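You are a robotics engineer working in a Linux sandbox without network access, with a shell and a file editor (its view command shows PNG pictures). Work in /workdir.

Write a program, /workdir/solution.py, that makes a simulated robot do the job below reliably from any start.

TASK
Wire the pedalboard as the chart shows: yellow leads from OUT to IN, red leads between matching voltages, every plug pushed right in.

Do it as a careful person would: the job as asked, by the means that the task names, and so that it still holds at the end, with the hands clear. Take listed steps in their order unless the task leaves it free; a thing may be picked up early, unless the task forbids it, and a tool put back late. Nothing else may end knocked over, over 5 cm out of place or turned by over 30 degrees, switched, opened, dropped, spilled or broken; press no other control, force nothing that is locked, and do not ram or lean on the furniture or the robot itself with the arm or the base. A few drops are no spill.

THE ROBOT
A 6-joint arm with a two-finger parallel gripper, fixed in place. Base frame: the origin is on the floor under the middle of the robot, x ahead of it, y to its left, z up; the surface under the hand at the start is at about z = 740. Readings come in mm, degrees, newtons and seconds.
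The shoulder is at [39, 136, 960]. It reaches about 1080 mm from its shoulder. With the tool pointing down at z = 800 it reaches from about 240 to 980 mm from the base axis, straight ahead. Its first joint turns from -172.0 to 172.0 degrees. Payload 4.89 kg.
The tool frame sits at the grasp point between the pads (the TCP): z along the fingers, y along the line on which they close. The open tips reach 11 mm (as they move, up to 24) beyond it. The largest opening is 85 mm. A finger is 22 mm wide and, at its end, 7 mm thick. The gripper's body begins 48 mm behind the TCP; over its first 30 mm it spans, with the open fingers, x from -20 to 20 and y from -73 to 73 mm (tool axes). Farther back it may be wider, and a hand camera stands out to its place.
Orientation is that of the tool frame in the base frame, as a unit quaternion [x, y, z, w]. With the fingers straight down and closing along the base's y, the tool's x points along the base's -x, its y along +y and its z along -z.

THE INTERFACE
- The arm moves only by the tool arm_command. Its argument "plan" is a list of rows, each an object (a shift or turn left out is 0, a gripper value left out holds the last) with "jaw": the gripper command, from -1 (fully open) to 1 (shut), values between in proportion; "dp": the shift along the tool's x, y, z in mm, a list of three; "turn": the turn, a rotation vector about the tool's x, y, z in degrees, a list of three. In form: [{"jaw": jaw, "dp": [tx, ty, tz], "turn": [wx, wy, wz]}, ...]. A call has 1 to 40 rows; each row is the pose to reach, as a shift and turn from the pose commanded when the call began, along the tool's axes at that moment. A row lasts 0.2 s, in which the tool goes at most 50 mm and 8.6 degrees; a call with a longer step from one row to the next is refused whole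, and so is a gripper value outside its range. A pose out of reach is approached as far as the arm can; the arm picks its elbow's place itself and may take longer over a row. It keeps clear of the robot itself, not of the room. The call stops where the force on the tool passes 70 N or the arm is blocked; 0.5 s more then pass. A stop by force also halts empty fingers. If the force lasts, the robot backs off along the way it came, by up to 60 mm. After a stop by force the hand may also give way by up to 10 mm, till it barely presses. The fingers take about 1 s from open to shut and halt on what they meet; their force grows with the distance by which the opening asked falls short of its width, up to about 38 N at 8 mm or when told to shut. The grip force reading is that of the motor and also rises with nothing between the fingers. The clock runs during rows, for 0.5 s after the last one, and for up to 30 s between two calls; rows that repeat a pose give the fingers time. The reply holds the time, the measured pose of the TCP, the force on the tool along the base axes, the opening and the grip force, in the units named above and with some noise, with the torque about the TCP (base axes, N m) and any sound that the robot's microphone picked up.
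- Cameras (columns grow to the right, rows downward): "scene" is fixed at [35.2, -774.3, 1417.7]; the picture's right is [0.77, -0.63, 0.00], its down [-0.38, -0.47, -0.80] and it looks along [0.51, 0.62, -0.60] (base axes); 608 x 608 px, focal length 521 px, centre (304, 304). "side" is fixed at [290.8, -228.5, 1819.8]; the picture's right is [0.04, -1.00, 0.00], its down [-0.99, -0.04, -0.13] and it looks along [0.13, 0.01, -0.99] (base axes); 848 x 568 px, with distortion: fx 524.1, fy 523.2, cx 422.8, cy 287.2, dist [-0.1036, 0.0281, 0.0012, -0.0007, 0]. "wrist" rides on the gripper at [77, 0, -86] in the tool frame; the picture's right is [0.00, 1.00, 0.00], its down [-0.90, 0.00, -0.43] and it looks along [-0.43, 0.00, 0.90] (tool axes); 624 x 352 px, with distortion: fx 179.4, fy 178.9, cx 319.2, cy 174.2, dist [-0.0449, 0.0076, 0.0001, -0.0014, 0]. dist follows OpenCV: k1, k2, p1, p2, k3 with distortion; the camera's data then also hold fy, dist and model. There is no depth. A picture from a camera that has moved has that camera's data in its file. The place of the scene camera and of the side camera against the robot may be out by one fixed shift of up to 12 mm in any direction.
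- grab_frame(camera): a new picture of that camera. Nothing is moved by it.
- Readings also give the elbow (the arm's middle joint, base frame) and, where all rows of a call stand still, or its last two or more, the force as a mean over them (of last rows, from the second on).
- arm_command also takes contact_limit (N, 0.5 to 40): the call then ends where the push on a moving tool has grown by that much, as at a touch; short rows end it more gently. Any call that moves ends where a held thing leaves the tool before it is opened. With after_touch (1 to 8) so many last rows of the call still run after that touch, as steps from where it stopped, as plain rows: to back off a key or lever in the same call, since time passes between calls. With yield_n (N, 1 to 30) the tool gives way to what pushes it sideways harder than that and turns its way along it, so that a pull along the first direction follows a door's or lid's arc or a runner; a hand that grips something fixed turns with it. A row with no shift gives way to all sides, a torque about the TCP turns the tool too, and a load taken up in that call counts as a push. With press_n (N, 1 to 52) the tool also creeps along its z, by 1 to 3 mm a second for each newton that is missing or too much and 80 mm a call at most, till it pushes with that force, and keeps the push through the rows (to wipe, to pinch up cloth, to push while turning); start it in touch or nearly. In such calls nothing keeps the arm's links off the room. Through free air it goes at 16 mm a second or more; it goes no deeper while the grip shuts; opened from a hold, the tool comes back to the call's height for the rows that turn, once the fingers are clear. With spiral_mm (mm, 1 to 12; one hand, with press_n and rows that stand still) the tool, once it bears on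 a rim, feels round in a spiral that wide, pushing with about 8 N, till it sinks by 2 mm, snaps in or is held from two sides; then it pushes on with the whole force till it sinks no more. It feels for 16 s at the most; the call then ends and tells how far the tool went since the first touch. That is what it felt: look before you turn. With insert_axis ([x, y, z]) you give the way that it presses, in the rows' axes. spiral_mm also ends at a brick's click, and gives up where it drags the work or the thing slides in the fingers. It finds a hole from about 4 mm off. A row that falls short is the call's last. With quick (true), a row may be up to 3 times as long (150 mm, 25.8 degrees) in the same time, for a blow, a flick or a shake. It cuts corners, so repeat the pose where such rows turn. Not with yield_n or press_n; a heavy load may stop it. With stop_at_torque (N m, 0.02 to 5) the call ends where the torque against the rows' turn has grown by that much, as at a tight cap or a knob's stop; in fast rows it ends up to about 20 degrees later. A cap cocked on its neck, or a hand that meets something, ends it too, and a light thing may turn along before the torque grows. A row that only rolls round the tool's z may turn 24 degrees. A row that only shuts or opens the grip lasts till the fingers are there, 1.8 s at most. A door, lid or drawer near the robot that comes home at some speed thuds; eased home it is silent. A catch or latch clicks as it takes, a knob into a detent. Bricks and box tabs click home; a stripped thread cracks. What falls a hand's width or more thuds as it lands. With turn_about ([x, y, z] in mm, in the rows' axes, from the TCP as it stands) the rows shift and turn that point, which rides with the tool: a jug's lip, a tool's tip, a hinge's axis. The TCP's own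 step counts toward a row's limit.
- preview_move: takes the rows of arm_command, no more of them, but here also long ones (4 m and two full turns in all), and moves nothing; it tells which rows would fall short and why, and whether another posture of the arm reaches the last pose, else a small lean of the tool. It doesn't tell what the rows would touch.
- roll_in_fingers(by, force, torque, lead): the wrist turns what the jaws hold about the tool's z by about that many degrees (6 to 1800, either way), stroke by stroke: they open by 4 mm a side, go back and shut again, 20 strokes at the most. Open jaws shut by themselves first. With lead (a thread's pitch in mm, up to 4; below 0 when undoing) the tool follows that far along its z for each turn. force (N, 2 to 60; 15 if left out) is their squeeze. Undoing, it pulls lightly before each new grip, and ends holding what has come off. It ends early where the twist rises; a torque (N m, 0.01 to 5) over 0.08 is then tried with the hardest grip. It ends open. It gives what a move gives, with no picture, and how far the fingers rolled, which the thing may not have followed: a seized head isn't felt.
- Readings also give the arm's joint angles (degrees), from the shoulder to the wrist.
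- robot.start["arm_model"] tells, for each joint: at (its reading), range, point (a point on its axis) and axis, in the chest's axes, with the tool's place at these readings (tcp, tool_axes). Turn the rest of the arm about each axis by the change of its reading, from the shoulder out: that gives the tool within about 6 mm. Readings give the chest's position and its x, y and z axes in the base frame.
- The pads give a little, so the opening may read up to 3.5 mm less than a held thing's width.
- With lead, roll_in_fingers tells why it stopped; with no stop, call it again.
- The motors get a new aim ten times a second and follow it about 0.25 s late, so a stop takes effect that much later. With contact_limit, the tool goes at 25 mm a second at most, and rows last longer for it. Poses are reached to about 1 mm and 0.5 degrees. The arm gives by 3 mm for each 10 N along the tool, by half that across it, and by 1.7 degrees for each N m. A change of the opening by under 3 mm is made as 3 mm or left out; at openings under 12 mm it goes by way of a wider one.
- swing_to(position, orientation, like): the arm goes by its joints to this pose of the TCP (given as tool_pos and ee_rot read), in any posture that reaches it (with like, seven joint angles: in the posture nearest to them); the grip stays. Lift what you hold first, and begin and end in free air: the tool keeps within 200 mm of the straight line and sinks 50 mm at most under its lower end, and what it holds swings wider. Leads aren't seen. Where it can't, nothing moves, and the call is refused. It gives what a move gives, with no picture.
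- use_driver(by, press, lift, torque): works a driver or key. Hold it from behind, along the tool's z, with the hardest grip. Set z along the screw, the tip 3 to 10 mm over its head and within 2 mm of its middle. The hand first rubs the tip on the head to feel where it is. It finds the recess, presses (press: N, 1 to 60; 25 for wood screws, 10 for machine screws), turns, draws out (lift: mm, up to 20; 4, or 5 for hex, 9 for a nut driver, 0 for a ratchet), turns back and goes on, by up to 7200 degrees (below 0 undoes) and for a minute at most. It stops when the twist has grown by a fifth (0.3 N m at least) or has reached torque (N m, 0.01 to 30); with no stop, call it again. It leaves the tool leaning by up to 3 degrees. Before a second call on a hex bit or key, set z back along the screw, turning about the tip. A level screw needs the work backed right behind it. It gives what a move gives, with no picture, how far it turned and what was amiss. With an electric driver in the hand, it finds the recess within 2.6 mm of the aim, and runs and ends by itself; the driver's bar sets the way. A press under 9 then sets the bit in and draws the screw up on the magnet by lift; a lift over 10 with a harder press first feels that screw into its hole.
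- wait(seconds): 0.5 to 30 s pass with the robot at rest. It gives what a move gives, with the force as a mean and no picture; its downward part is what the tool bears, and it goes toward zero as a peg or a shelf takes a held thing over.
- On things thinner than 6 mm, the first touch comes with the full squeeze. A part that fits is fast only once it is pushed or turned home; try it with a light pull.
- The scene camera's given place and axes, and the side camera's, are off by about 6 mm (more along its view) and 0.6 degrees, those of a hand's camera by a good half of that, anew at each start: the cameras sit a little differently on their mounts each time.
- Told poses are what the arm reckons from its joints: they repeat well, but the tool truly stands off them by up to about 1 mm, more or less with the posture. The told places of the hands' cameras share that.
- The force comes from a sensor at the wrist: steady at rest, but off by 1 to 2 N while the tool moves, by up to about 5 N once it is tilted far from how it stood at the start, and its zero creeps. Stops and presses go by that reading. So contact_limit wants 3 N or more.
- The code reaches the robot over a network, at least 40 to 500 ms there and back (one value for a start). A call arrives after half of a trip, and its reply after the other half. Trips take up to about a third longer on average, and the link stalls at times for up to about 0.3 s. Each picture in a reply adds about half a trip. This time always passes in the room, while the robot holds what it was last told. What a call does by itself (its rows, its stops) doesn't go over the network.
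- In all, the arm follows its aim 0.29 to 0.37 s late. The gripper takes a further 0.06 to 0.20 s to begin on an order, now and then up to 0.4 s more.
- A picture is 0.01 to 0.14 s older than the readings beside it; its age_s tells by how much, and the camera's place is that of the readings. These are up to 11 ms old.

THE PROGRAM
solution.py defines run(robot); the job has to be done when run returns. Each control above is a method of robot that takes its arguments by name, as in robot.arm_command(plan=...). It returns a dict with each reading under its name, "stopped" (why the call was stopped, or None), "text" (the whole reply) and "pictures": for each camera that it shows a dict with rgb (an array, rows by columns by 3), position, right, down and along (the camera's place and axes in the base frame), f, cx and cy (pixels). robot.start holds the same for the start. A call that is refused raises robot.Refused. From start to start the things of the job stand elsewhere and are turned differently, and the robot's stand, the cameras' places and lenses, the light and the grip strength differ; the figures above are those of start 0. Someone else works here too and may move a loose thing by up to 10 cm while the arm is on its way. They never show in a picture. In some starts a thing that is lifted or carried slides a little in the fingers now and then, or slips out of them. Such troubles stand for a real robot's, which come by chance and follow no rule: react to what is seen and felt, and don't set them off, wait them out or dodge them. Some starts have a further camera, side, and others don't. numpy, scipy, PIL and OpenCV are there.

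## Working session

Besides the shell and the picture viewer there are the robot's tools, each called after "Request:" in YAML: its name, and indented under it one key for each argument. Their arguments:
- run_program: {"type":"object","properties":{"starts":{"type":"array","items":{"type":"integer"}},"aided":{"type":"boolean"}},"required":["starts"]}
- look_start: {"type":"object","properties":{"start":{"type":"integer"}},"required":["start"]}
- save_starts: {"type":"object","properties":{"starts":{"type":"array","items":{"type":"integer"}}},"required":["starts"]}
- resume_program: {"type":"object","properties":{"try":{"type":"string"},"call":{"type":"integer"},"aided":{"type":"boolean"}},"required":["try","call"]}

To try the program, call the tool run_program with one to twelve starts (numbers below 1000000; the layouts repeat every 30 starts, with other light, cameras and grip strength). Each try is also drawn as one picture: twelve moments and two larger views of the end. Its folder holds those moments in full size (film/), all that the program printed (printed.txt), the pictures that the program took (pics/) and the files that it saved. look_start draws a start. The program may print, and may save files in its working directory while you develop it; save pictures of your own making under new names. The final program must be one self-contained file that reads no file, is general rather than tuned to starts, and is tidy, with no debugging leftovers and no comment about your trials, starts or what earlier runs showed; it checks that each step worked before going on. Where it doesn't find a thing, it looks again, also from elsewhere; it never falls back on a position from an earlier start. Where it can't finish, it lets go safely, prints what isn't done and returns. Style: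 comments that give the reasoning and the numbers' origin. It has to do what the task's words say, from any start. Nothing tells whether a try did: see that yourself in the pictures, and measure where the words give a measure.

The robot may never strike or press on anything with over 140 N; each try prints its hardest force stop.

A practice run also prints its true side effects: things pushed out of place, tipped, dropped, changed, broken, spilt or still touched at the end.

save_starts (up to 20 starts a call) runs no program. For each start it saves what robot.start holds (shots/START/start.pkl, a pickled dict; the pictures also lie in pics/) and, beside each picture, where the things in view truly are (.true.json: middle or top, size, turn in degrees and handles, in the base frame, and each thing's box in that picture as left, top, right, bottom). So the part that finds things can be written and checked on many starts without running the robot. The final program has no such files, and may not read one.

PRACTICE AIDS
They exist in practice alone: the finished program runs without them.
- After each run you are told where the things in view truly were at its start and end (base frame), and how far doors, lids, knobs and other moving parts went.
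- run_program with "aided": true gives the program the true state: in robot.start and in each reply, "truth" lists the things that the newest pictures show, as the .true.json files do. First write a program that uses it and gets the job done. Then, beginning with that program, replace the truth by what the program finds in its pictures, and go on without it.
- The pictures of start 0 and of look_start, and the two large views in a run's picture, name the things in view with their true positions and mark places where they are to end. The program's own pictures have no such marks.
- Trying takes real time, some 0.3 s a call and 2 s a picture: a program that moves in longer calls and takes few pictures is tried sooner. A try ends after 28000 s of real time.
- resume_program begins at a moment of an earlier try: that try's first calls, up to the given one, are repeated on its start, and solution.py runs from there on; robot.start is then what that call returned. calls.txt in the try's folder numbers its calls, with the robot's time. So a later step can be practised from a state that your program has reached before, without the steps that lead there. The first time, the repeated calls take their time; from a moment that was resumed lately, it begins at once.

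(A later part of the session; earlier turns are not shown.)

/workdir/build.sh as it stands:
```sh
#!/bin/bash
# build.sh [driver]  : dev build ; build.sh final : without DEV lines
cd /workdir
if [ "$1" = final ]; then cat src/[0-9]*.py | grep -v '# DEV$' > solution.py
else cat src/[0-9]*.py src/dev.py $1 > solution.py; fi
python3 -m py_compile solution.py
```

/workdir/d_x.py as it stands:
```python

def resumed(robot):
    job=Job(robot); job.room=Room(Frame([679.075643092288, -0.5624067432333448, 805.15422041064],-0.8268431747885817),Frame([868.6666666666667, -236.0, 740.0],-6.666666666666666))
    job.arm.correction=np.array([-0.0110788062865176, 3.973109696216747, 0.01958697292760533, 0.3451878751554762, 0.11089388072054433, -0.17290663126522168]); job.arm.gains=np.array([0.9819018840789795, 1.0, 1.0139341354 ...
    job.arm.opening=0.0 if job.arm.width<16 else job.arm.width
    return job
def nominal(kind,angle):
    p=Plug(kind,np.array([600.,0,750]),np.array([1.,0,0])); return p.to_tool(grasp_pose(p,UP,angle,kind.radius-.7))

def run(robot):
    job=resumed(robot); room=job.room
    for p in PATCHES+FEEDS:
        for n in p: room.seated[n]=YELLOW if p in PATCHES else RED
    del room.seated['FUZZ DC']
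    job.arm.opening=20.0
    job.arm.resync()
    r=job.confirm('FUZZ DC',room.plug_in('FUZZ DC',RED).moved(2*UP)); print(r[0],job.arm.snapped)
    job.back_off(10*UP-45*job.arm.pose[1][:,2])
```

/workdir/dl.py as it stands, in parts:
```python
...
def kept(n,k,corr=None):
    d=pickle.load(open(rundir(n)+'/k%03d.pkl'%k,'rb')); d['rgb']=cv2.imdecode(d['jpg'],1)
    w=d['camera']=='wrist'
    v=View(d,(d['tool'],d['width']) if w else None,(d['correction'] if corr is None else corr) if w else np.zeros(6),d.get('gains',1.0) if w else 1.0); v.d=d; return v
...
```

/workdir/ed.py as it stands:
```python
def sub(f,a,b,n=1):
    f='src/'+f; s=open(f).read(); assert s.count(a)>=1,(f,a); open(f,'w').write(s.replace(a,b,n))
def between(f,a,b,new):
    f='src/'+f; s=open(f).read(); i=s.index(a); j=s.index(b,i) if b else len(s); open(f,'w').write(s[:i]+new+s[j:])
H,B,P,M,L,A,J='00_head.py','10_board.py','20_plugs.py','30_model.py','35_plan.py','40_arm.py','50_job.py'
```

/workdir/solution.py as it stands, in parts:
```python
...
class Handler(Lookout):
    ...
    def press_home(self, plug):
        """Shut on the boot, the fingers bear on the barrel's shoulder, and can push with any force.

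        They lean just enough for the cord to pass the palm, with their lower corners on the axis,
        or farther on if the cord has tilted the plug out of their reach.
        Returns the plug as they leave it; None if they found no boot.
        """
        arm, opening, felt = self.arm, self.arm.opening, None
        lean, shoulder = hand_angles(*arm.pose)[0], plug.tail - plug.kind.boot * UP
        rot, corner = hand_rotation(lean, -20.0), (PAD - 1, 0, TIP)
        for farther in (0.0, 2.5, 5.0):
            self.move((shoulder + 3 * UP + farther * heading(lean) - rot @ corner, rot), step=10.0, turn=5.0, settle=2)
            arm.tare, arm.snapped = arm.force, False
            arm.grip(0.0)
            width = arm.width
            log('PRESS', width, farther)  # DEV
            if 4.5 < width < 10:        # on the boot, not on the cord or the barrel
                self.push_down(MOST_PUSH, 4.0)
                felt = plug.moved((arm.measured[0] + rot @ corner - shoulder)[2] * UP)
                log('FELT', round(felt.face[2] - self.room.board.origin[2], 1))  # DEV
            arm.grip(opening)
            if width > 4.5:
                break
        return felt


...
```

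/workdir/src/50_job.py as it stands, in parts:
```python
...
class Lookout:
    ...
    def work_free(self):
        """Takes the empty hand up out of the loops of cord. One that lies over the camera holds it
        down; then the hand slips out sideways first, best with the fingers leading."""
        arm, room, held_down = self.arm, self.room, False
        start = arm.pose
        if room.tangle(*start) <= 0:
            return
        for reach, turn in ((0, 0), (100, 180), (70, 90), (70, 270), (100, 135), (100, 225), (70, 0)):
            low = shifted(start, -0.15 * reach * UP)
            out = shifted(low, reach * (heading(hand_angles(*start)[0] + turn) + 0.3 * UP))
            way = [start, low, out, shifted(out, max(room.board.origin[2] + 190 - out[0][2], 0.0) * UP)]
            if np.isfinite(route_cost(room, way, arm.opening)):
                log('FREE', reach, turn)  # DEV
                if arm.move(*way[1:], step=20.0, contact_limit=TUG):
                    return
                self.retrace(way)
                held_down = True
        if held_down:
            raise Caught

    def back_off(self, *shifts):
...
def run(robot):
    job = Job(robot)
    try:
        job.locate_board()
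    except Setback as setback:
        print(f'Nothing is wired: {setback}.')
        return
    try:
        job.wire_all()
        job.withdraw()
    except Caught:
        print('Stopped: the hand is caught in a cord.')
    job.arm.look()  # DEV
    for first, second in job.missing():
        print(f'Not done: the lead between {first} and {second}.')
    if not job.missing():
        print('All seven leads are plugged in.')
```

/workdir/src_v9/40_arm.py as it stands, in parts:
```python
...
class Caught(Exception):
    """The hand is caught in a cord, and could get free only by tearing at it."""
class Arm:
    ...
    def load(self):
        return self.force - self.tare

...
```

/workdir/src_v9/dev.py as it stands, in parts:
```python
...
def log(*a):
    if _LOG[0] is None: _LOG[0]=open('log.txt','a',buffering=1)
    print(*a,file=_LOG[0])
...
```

```bash
cd /workdir && sed -E 's/\([0-9.]+\/[0-9.]+\) //' runs/036_start1225/log.txt | cut -c1-150; python3 - <<'E'
exec(open('dl.py').read())
for k in (1,2):
    v=kept('36_1225',k)
    print([(t['centre'],t['tilt']) for t in v.d['truth'] if t['name']=='red power plug' and t['centre'][1]<-140])
E
```

```text
   t927 3r  p [663.9, -164.4, 860.8] F [-0.3, -0.6, 0.7] w 20.7 e1.0/0.00 
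   k001 wrist
STANDING FUZZ DC 0 -1.625 -0.7 0.77 
   t930 10r  p [677.8, -157.7, 861.0] F [-0.0, -0.1, 0.2] w 20.7 e1.0/0.20 
   t931 2r  p [677.8, -157.8, 860.9] F [-0.1, -0.0, 0.2] w 7.5 e1.1/0.20 
PRESS 7.5 0.0
   t933 3r  p [677.9, -157.9, 860.8] F [-0.9, 0.8, 8.1] w 7.1 e3.1/0.22 
PUSH 0.1 [-0.9  0.9  7.9] False
   t934 3r  p [678.1, -158.1, 859.2] F [-0.8, 1.6, 12.4] w 7.1 e5.5/0.28 ['heard: snap']
PUSH 1.7 [-0.8  1.7 12.3] True
   t936 3r  p [678.4, -157.7, 858.9] F [0.4, 2.1, 18.6] w 6.8 e8.2/0.56 
PUSH 2.0 [ 0.4  2.2 18.5] True
   t937 2r  p [678.5, -157.4, 858.9] F [0.8, 0.3, 6.6] w 6.8 e2.1/0.37 
FELT 1.8
   t939 2r  p [679.4, -156.6, 859.7] F [0.9, 0.0, 0.2] w 20.1 e3.4/0.28 
   t942 9r  p [663.4, -164.3, 860.7] F [0.5, -0.4, 1.1] w 20.1 e1.1/0.41 
   k002 wrist
STANDING FUZZ DC 0 -0.125 -0.6 0.72 
   t944 3r {'contact_limit': 7.0} p [629.5, -181.2, 894.3] F [0.6, -1.0, 1.1] w 20.1 e1.0/0.36 
[]
[]
```

```bash
cd /workdir && ./build.sh d_x.py && sed -i 's/for farther in (0.0, 2.5, 5.0):/for farther in (-2.5, 2.5, 5.0):/' solution.py && grep -n "for farther" solution.py
```

```text
1943:        for farther in (-2.5, 2.5, 5.0):
```

Request:
resume_program:
  try: "035_start1225"
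  call: 468

```text
start 1225: the program ran to its end; ended at 949 s after 15 calls; force stops 0; side effects: none; picture: runs/037_start1225/film.png
truly, at the start (base frame, mm): yellow patch lead middle [576.0, -375.0, 744.0]; yellow patch plug middle [520.0, -314.0, 747.0], turned 48.0 degrees; yellow patch plug middle [557.0, -295.0, 747.0], turned -169.0 degrees; yellow patch lead middle [641.0, -381.0, 744.0]; yellow patch plug middle [638.0, -298.0, 747.0], turned 8.0 degrees; yellow patch plug middle [679.0, -307.0, 747.0], turned 151.0 degrees; yellow patch lead middle [802.0, -382.0, 744.0]; yellow patch plug middle [756.0, -313.0, 747.0], turned 39.0 degrees; yellow patch plug middle [796.0, -300.0, 747.0], turned -178.0 degrees; red power lead middle [500.0, 353.0, 742.0]; red power plug middle [461.0, 265.0, 746.0], turned 1.0 degrees; red power plug middle [502.0, 256.0, 746.0], turned 155.0 degrees; red power lead middle [593.0, 379.0, 742.0]; red power plug middle [584.0, 283.0, 746.0], turned 19.0 degrees; red power plug middle [625.0, 288.0, 746.0], turned 173.0 degrees; red power lead middle [679.0, 407.0, 742.0]
truly, at the end (base frame, mm): yellow patch lead middle [659.0, 113.0, 881.0]; yellow patch plug middle [681.0, 82.0, 811.0], turned 10.0 degrees; yellow patch plug middle [681.0, 127.0, 811.0], turned 5.0 degrees; yellow patch lead middle [683.0, 0.0, 891.0]; yellow patch plug middle [679.0, -24.0, 811.0], turned 9.0 degrees; yellow patch plug middle [679.0, 22.0, 811.0], turned 6.0 degrees; yellow patch lead middle [682.0, -100.0, 890.0]; yellow patch plug middle [677.0, -129.0, 811.0], turned 5.0 degrees; yellow patch plug middle [677.0, -84.0, 811.0], turned 5.0 degrees; red power lead middle [733.0, 70.0, 870.0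]; red power plug middle [756.0, -32.0, 820.0], turned -135.0 degrees; red power plug middle [682.0, 157.0, 819.0], turned -167.0 degrees; red power lead middle [747.0, 83.0, 860.0]; red power plug middle [680.0, 52.0, 819.0], turned 137.0 degrees; red power plug middle [757.0, 28.0, 819.0], turned -95.0 degrees; red power lead middle [700.0, 46.0, 859.0]
True True
```

```bash
cd /workdir && sed -E 's/\([0-9.]+\/[0-9.]+\) //' runs/037_start1225/log.txt | cut -c1-150; ./build.sh d_none.py
```

```text
   t927 3r  p [663.9, -164.4, 860.8] F [-0.3, -0.6, 0.7] w 20.7 e1.0/0.00 
   k001 wrist
STANDING FUZZ DC 0 -1.625 -0.6 0.77 
   t930 10r  p [679.8, -157.1, 861.0] F [-0.2, 0.1, 0.0] w 20.7 e0.8/0.18 
   t931 2r  p [680.2, -156.8, 861.1] F [0.1, 0.6, 0.2] w 2.4 e0.9/0.08 
PRESS 2.4 -2.5
   t933 2r  p [680.2, -156.8, 861.1] F [-0.2, 0.3, 0.2] w 20.1 e0.9/0.08 
   t934 3r  p [676.3, -159.0, 861.0] F [0.8, -0.4, 0.7] w 20.1 e1.1/0.08 
   t936 2r  p [676.4, -159.0, 861.0] F [1.3, -0.5, 0.6] w 7.5 e1.2/0.06 
PRESS 7.5 2.5
   t937 3r  p [676.4, -159.1, 861.0] F [0.3, 0.4, 8.9] w 7.5 e3.4/0.08 
PUSH 0.0 [-0.5  0.8  8.3] False
   t939 3r  p [676.5, -159.2, 859.5] F [1.8, 0.5, 13.6] w 7.5 e5.8/0.33 ['heard: snap']
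PUSH 1.5 [ 1.   1.  12.9] True
   t940 3r  p [676.8, -159.3, 859.4] F [-0.6, 2.0, 19.5] w 7.5 e8.5/0.22 
PUSH 1.6 [-1.5  2.4 18.8] True
   t941 2r  p [676.7, -159.2, 859.4] F [2.6, -0.7, 6.4] w 7.5 e2.1/0.28 
FELT 2.3
   t943 2r  p [676.6, -159.1, 859.4] F [0.8, -0.5, 0.3] w 20.1 e2.1/0.37 
   t946 9r  p [663.6, -164.4, 860.7] F [-0.2, -0.8, 0.7] w 20.4 e1.0/0.16 
   k002 wrist
STANDING FUZZ DC 0 -0.125 -0.2 0.73 
   t948 3r {'contact_limit': 7.0} p [629.3, -181.2, 894.3] F [0.2, -0.5, 0.6] w 20.4 e0.9/0.24 
```

```bash
cd /workdir && cat src/10_board.py
```

```text
# ---------------------------------------------------------------------------------------------
# Pictures, and finding the board and the chart in them.
# ---------------------------------------------------------------------------------------------
class View:
    """A picture with its camera. correction: a shift and a turn of the camera in its own axes.

    hand is the tool's pose and the fingers' opening, if the camera rides on it.
    """

    def __init__(self, picture, hand=None, correction=np.zeros(6), gains=1.0):
        self.rgb = np.asarray(picture['rgb'], np.float32)
        self.hand, self.gains = hand, gains
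        self.focal = np.array([picture['f'], picture.get('fy', picture['f'])])
        self.centre = np.array([picture['cx'], picture['cy']])
        self.dist = picture.get('dist', np.zeros(5))
        self.told_position = np.array(picture['position'], float)
        told = np.stack([picture['right'], picture['down'], picture['along']], 1)
        self.told_rot = Rotation.from_matrix(told).as_matrix()
        self.cache = {}
        self.correct(correction)

    def correct(self, correction):
        self.position = self.told_position + self.told_rot @ correction[:3]
        self.rot = self.told_rot @ Rotation.from_rotvec(correction[3:], degrees=True).as_matrix()

    def project(self, points):
        """Pixels of points in the base frame; far outside the picture if they are behind it."""
        local = (np.asarray(points) - self.position) @ self.rot
        depth = np.maximum(local[..., 2], 1.0)
        x, y = local[..., 0] / depth, local[..., 1] / depth
        k1, k2, p1, p2, k3 = self.dist
        r2 = np.minimum(x * x + y * y, 6.0)
        gain = 1 + r2 * (k1 + r2 * (k2 + r2 * k3))
        xd = x * gain + 2 * p1 * x * y + p2 * (r2 + 2 * x * x)
        yd = y * gain + p1 * (r2 + 2 * y * y) + 2 * p2 * x * y
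        return np.stack([xd, yd], -1) * self.focal + self.centre

    def shows(self, pixels):
        """Which pixels are in the picture, and not behind the fingers or the palm."""
        col, row = pixels[..., 0], pixels[..., 1]
        height, width = self.rgb.shape[:2]
        inside = (col > 1) & (col < width - 2) & (row > 1) & (row < height - 2)
        if self.hand is not None:
            (position, rot), opening = self.hand
            corners = [(PAD, side * opening / 2, tip_reach(opening)) for side in (-1, 1)]
            left, right = self.project(position + corners @ rot.T)
            down = row - min(left[1], right[1]) + 4
            aside = np.abs(col - (left[0] + right[0]) / 2) - (right[0] - left[0]) / 2
            # Each finger widens from its tip, faster from its knuckle on; then comes the palm.
            finger = 14 + (0.3 + opening / 400) * down + 2.2 * np.maximum(down - 40 + opening / 12, 0)
            inside &= (down < 0) | (aside > finger) | (aside < 0) & (down < 85)
        return inside


def sample(image, pixels):
    """Bilinear values of an image at pixels given in an array of any shape."""
    flat = np.clip(pixels.reshape(-1, 2), -9, 9999).astype(np.float32)
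    count, width = len(flat), min(max(len(flat), 1), 4096)      # remap wants sides under 32767
    flat = np.pad(flat, ((0, -count % width), (0, 0))).reshape(-1, width, 2)
    values = cv2.remap(image, flat, None, cv2.INTER_LINEAR, borderMode=cv2.BORDER_REPLICATE)
    return values.reshape((-1,) + image.shape[2:])[:count].reshape(pixels.shape[:-1] + image.shape[2:])


def tints(rgb):
    """Two opponent colours and a little of the brightness: hardly changed by light or glare."""
    r, g, b = np.moveaxis(np.asarray(rgb, np.float32), -1, 0)
    total = r + g + b + 60
    return np.stack([(r - g) / total, (g - b) / total, 0.15 * np.log(total)], -1)


def board_pattern():
    """Points on and round the board, and their colours."""
    spots = []
    for u, colour in zip(PEDALS.values(), PEDAL_COLOURS):
        spots += [((u + du, v, 0), colour) for du in (-34, 0, 34) for v in (-92, -60, -32, 8)]
    spots += [((u, v, 0), 'grey') for u in (-120, -60, 0, 60, 120) for v in (52, 85)]
    plate = PLATE_HEIGHT - BOARD_HEIGHT
    spots += [((u, v, plate), 'black') for u in (-200, -170, 170, 200) for v in (65, 90)]
    spots += [((u, v, -BOARD_HEIGHT), 'wood') for u, v in
              [(-260, 80), (260, 80), (-190, 125), (-190, -135), (0, -135), (190, -135)]]
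    return np.array([p for p, _ in spots], float), tints([RGB[c] for _, c in spots])


def chart_pattern():
    """Points on the chart, given across it and up its slope, and their colours."""
    spots = []
    for u, colour in zip((-141, -47, 47, 141), PEDAL_COLOURS):
        spots += [((u + du, s), colour) for du in (-30, 0, 30) for s in (68, 100, 136)]
    spots += [((u, s), 'white') for u in (-198, 198) for s in (20, 100, 180, 240)]
    spots += [((u, s), 'white') for u in (-140, -47, 47, 140) for s in (35, 185)]
    lean = np.radians(CHART_LEAN)
    points = [(u, s * np.sin(lean), s * np.cos(lean)) for (u, s), _ in spots]
    return np.array(points), tints([RGB[c] for _, c in spots])


def pattern_match(views, pattern, poses, z, blur):
    """How well the pattern fits at each pose (x, y, facing): correlations, summed over views."""
    points, wanted = pattern
    u, v = heading(poses[:, 2] - 90.0), heading(poses[:, 2])
    places = points[:, :1] * u[:, None] + points[:, 1:2] * v[:, None]
    places[..., :2] += poses[:, None, :2]
    places[..., 2] = z + points[:, 2]
    total = np.zeros(len(poses))
    for view in views:
        distance = np.linalg.norm(places[len(poses) // 2].mean(0) - view.position)
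        image = tints(cv2.GaussianBlur(view.rgb, (0, 0), max(0.7, blur * view.focal[0] / distance)))
        pixels = view.project(places)
        weight = view.shows(pixels)[..., None].astype(np.float32)
        count = weight.sum(1, keepdims=True) + 1e-6
        seen = sample(image, pixels)
        seen = (seen - (seen * weight).sum(1, keepdims=True) / count) * weight
        model = (wanted - (wanted * weight).sum(1, keepdims=True) / count) * weight
        scale = np.sqrt(((seen ** 2).sum((1, 2)) + 0.3) * (wanted.var(0).sum() * len(wanted)))
        total += (seen * model).sum((1, 2)) / scale
    return total


def find_pattern(views, pattern, z, xs, ys, facings):
    """The best pose of a pattern in a coarse grid of poses, refined twice; and how well it fits."""
    poses = grid(xs, ys, facings)
    step = np.array([xs[1] - xs[0], ys[1] - ys[0], facings[1] - facings[0]], float)
    for _ in range(3):
        parts = np.array_split(poses, 1 + len(poses) // 4000)
        scores = np.concatenate([pattern_match(views, pattern, part, z, max(step[0] / 4, 2.0))
                                 for part in parts])
        best = poses[np.argmax(scores)]
        step = step / 3
        poses = best + grid(*[range(-3, 4)] * 3) * step
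    quality = max(pattern_match([view], pattern, best[None], z, 2.0)[0] for view in views)
    return Frame([best[0], best[1], z], best[2]), quality


def find_board(views):
    """Searches all of the table that the arm can work on."""
    return find_pattern(views, board_pattern(), TABLE_Z + BOARD_HEIGHT, np.arange(380, 921, 24),
                        np.arange(-560, 441, 24), np.arange(-40, 41, 10))


def find_chart(views, board):
    """The chart stands somewhere behind the board."""
    x, y = board.origin[:2]
    return find_pattern(views, chart_pattern(), TABLE_Z, np.arange(x + 70, x + 480, 24),
                        np.arange(y - 500, y + 400, 24), np.arange(-40, 41, 10))


def spot_sockets(view, board, names, reach):
    """Pixels of the open sockets within reach (mm) of their expected places: {name: pixel}.

    The surroundings of each socket are redrawn as if seen from above, where it is a dark disc
    (in a bright ring, if it is a jack) that a template finds to a fraction of a pixel.
    """
    cell, half = 0.5, 14
    span = half + int(reach / cell)
    steps = np.arange(-span, span + 1) * cell
    across, along = np.meshgrid(steps, steps)
    radius = np.hypot(across, along)[span - half:span + half + 1, span - half:span + half + 1]
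    template = np.clip((radius - 3.3) / 2 + 0.5, 0, 1).astype(np.float32)
    grey = view.rgb.max(-1)
    found = {}
    for name in names:
        middle = board.socket(name)
        sight = unit(view.position - middle)
        pixels = view.project(middle + across[..., None] * board.u + along[..., None] * board.v)
        if sight[2] < 0.55 or not view.shows(pixels).all():      # too slanted, or hidden
            continue
        match = cv2.matchTemplate(sample(grey, pixels), template, cv2.TM_CCOEFF_NORMED)
        row, col = np.unravel_index(np.argmax(match), match.shape)
        if match[row, col] < 0.6 or min(row, col) < 1 or max(row, col) > len(match) - 2:
            continue
        offset = []
        for index, (a, b, c) in ((col, match[row, col - 1:col + 2]), (row, match[row - 1:row + 2, col])):
            offset.append((index + 0.5 * (a - c) / min(a - 2 * b + c, -1e-6) + half - span) * cell)
        found[name] = view.project(middle + offset[0] * board.u + offset[1] * board.v)
    return found


Calibration = namedtuple('Calibration', 'board correction sightings misfit')


def calibrate(views, rough):
    """The board's pose and the hand camera's mounting error together, from the sockets in views.

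    A fit reaches 11 mm, and from afar the board may seem twice that off, so nine are begun.
    """
    fits = [fit_sockets(views, Frame(rough.origin + shift, rough.facing))
            for shift in grid((0, -14, 14), (0, -14, 14), (0,))]
    return max(fits, key=lambda fit: fit.sightings - 20 * fit.misfit)


def fit_sockets(views, board):
    guess = np.concatenate([board.origin, [board.facing], np.zeros(6)])
    prior = np.array([3.0, 3.0, 3.0, 0.5, 0.5, 0.5]) / 0.3      # its usual size, per pixel of noise
    for view in views:
        view.correct(guess[4:])
    for reach in (11, 5, 3):
        sightings = [spot_sockets(view, board, SOCKETS, reach) for view in views]

        def misfit(values):
            frame, errors = Frame(values[:3], values[3]), [values[4:] / prior]
            for view, found in zip(views, sightings):
                view.correct(values[4:])
                if found:
                    places = np.array([frame.socket(name) for name in found])
                    errors.append((view.project(places) - list(found.values())).ravel())
            return np.concatenate(errors)

        guess = least_squares(misfit, guess, loss='soft_l1', f_scale=0.5).x
        errors = np.abs(misfit(guess)[6:])
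        board = Frame(guess[:3], guess[3])
    return Calibration(board, guess[4:], len(errors) // 2, np.median(errors) if len(errors) else np.inf)
```

```bash
cd /workdir && python3 - <<'E'
import json,glob,collections,pickle,re
c=collections.Counter()
for f in glob.glob('/workdir/shots/*/pics/000_scene.true.json'):
    for t in json.load(open(f))['things']: c[t['name']]+=1
print(c)
exec(open('dl.py').read())
L=pickle.load(open('leads.pkl','rb')); print(type(L),str(L[0])[:400])
E
grep -h -E '^LOST|slipped|left the tool' runs/03[135]_*/log.txt runs/02[125]_*/log.txt | cut -c1-160 | head -20; grep -h '^BOARD AT' runs/03[135]_*/log.txt runs/02[25]_*/log.txt | awk '{print $3,$4,$5,$6}' | tr '\n' ';' | cut -c1-900
```

```text
Counter({'yellow patch plug': 180, 'red power plug': 120, 'yellow patch lead': 90, 'red power lead': 90})
<class 'dict'> [[('yellow', array([ 455., -452.,  747.]), array([0., 1., 0.])), ('yellow', array([ 497., -452.,  747.]), array([0., 1., 0.]))], [('yellow', array([ 549.71390676, -488.28476691,  747.        ]), array([-0.37139068,  0.92847669,  0.        ])), ('yellow', array([ 588.60994103, -472.32568098,  747.        ]), array([-0.3609941,  0.9325681,  0.       ]))], [('yellow', array([ 659.39005897, -395.32568
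LOST (34 -12 2.5 az202 el-9 q0.68) (35 -17 -7.9 az205 el-10 q0.15)
LOST (-321 -121 -59.5 az250 el0 q0.66) (-320 -120 -60.7 az242 el1 q0.51)
LOST (-320 -121 -59.5 az252 el0 q0.72) (-320 -118 -60.5 az232 el-2 q0.29)
LOST (-320 -124 -59.5 az252 el0 q0.73) (-320 -120 -60.2 az229 el-3 q0.22)
LOST (-320 -124 -59.5 az251 el0 q0.68) (-320 -121 -60.6 az232 el-3 q0.28)
LOST (-337 43 -59.5 az105 el0 q0.67) (-337 43 -59.4 az106 el0 q0.53)
LOST (334 97 -59.5 az258 el0 q0.71) (334 97 -59.7 az258 el0 q0.18)
[0.3 0. 0. ];[ 0.1 -0.4 0.;[-0. 0.4 0. ];[-0.1 0.6 0. ];[-0.3 -0.5 0. ];[-0. -0.7 0. ];[-0.5 0.3 0. ];[-0.2 0.5 0. ];[0.1 0.5 0. ];[-0.3 -0.2 0. ];[-0.3 -0.1 0. ];[-0.3 -0.4 0. ];[-0.2 0.7 0. ];[-0.6 -0.3 0. ];[-0.4 -0.2 0. ];[0.8 1.1 0. ];[-0.9 -0.2 0. ];[ 0.1 -0.3 0.;[-0.1 -0.2 0. ];[-0.1 -0.2 0. ];[-0.1 -0.1 0. ];[ 0. -0.3 0.;[-0.1 -0.1 0. ];[ 0. -0.3 0.;[0. 0.1 0. ];[ 0. -0.1 0.;[0.7 0.1 0. ];[ 0.6 -0.3 0.;[ 0.6 -0.1 0.;[ 0.1 -0.3 0.;[ 0.6 -0.1 0.;[ 0.3 -0.2 0.;[0.1 0.1 0. ];[-0.2 -1.1 0. ];[-0.1 0.4 0. ];[-0.3 -0.1 0. ];[0.2 0.1 0. ];[ 0.1 -0.4 0.;[ 0.4 -0.1 0.;[ 0.4 -0.2 0.;[-0.2 -0.5 0. ];[-0.1 -0.2 0. ];[-0.3 -0.1 0. ];[0.3 0.1 0. ];[0.7 0.2 0. ];[-0. 0.4 0. ];[0.6 0. 0. ];[ 0.4 -0.5 0.;[ 0.5 -0.4 0.;[0.5 0.1 0. ];[-0.1 0. 0. ];[-0.4 0.2 0. ];[-0.3 -0. 0. ];[-0.3 -0. 0. ];[-0.4 0.2 0. ];[ 0.1 -0.1 0.;[-0.3 0.3 0. ];[-0.4 0.1 0. ];[-0.3 0.3 0. ];[-0.4 0.1 0. ];[-0.6 0.5 0. ];[-0.5
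```

```bash
cd /workdir && python3 - <<'E'
import glob,re
n=0
for d in sorted(glob.glob('runs/03[135]_start*')+glob.glob('runs/022_start*')):
    L=[l for l in open(d+'/log.txt') if not l.startswith('   ')]; out=[]
    for i,l in enumerate(L):
        if l.startswith('HOLD'):
            n+=1; x=l.split()[1]
            if x=='None' or abs(float(x))>2.2: out.append(x+'<'+L[i-1].split()[0])
    if out: print(d[5:],' '.join(out))
print(n)
E
```

```text
022_start67 None<LAY None<LAY
031_start88 None<PUSH
033_start1212 None<PUSH
033_start1213 3.875<PUSH
035_start1217 2.375<GRASP
035_start1220 None<PUSH
1514
```

```bash
cd /workdir && for d in runs/03[135]_start*; do python3 - $d <<'E'
import sys,re
d=sys.argv[1]; L=open(d+'/log.txt').read().split('\n'); ctx='';out=[]
for l in L:
    if l and not l.startswith('   '): ctx=l
    m=re.search(r'the (\w+(?: \w+)?) leant on something, up to (\d+)',l)
    if m and int(m[2])>=10: out.append('%s %s %sN after %s'%(l.split()[0],m[1],m[2],ctx[:42]))
if out: print(d[5:],' | '.join(out))
E
done
```

```text
031_start62 t919 forearm 14N after GRASP 4.4 [67. 46.  0.] 36.0 True 
035_start1222 t704 forearm 13N after GRASP 2.3 [71. 42.  0.] 48.0 True  | t705 forearm 13N after GRASP 2.3 [71. 42.  0.] 48.0 True 
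035_start1229 t716 forearm 28N after GRASP -1.8 [69. 42.  0.] 48.0 True  | t718 forearm 29N after GRASP -1.8 [69. 42.  0.] 48.0 True  | t722 forearm 29N after GRASP -1.8 [69. 42.  0.] 48.0 True 
```

```bash
cd /workdir && python3 - <<'E'
from ed import *
sub(J,"            raise Caught\n","            raise Caught('the hand is caught in a cord')\n")
sub(J,"""    except Caught:
        print('Stopped: the hand is caught in a cord.')""","""    except (Caught, Setback) as trouble:
        print(f'Stopped: {trouble}.')""")
E
cp -r src src_v10 && ./build.sh d_none.py
```

```text
(no output)
```

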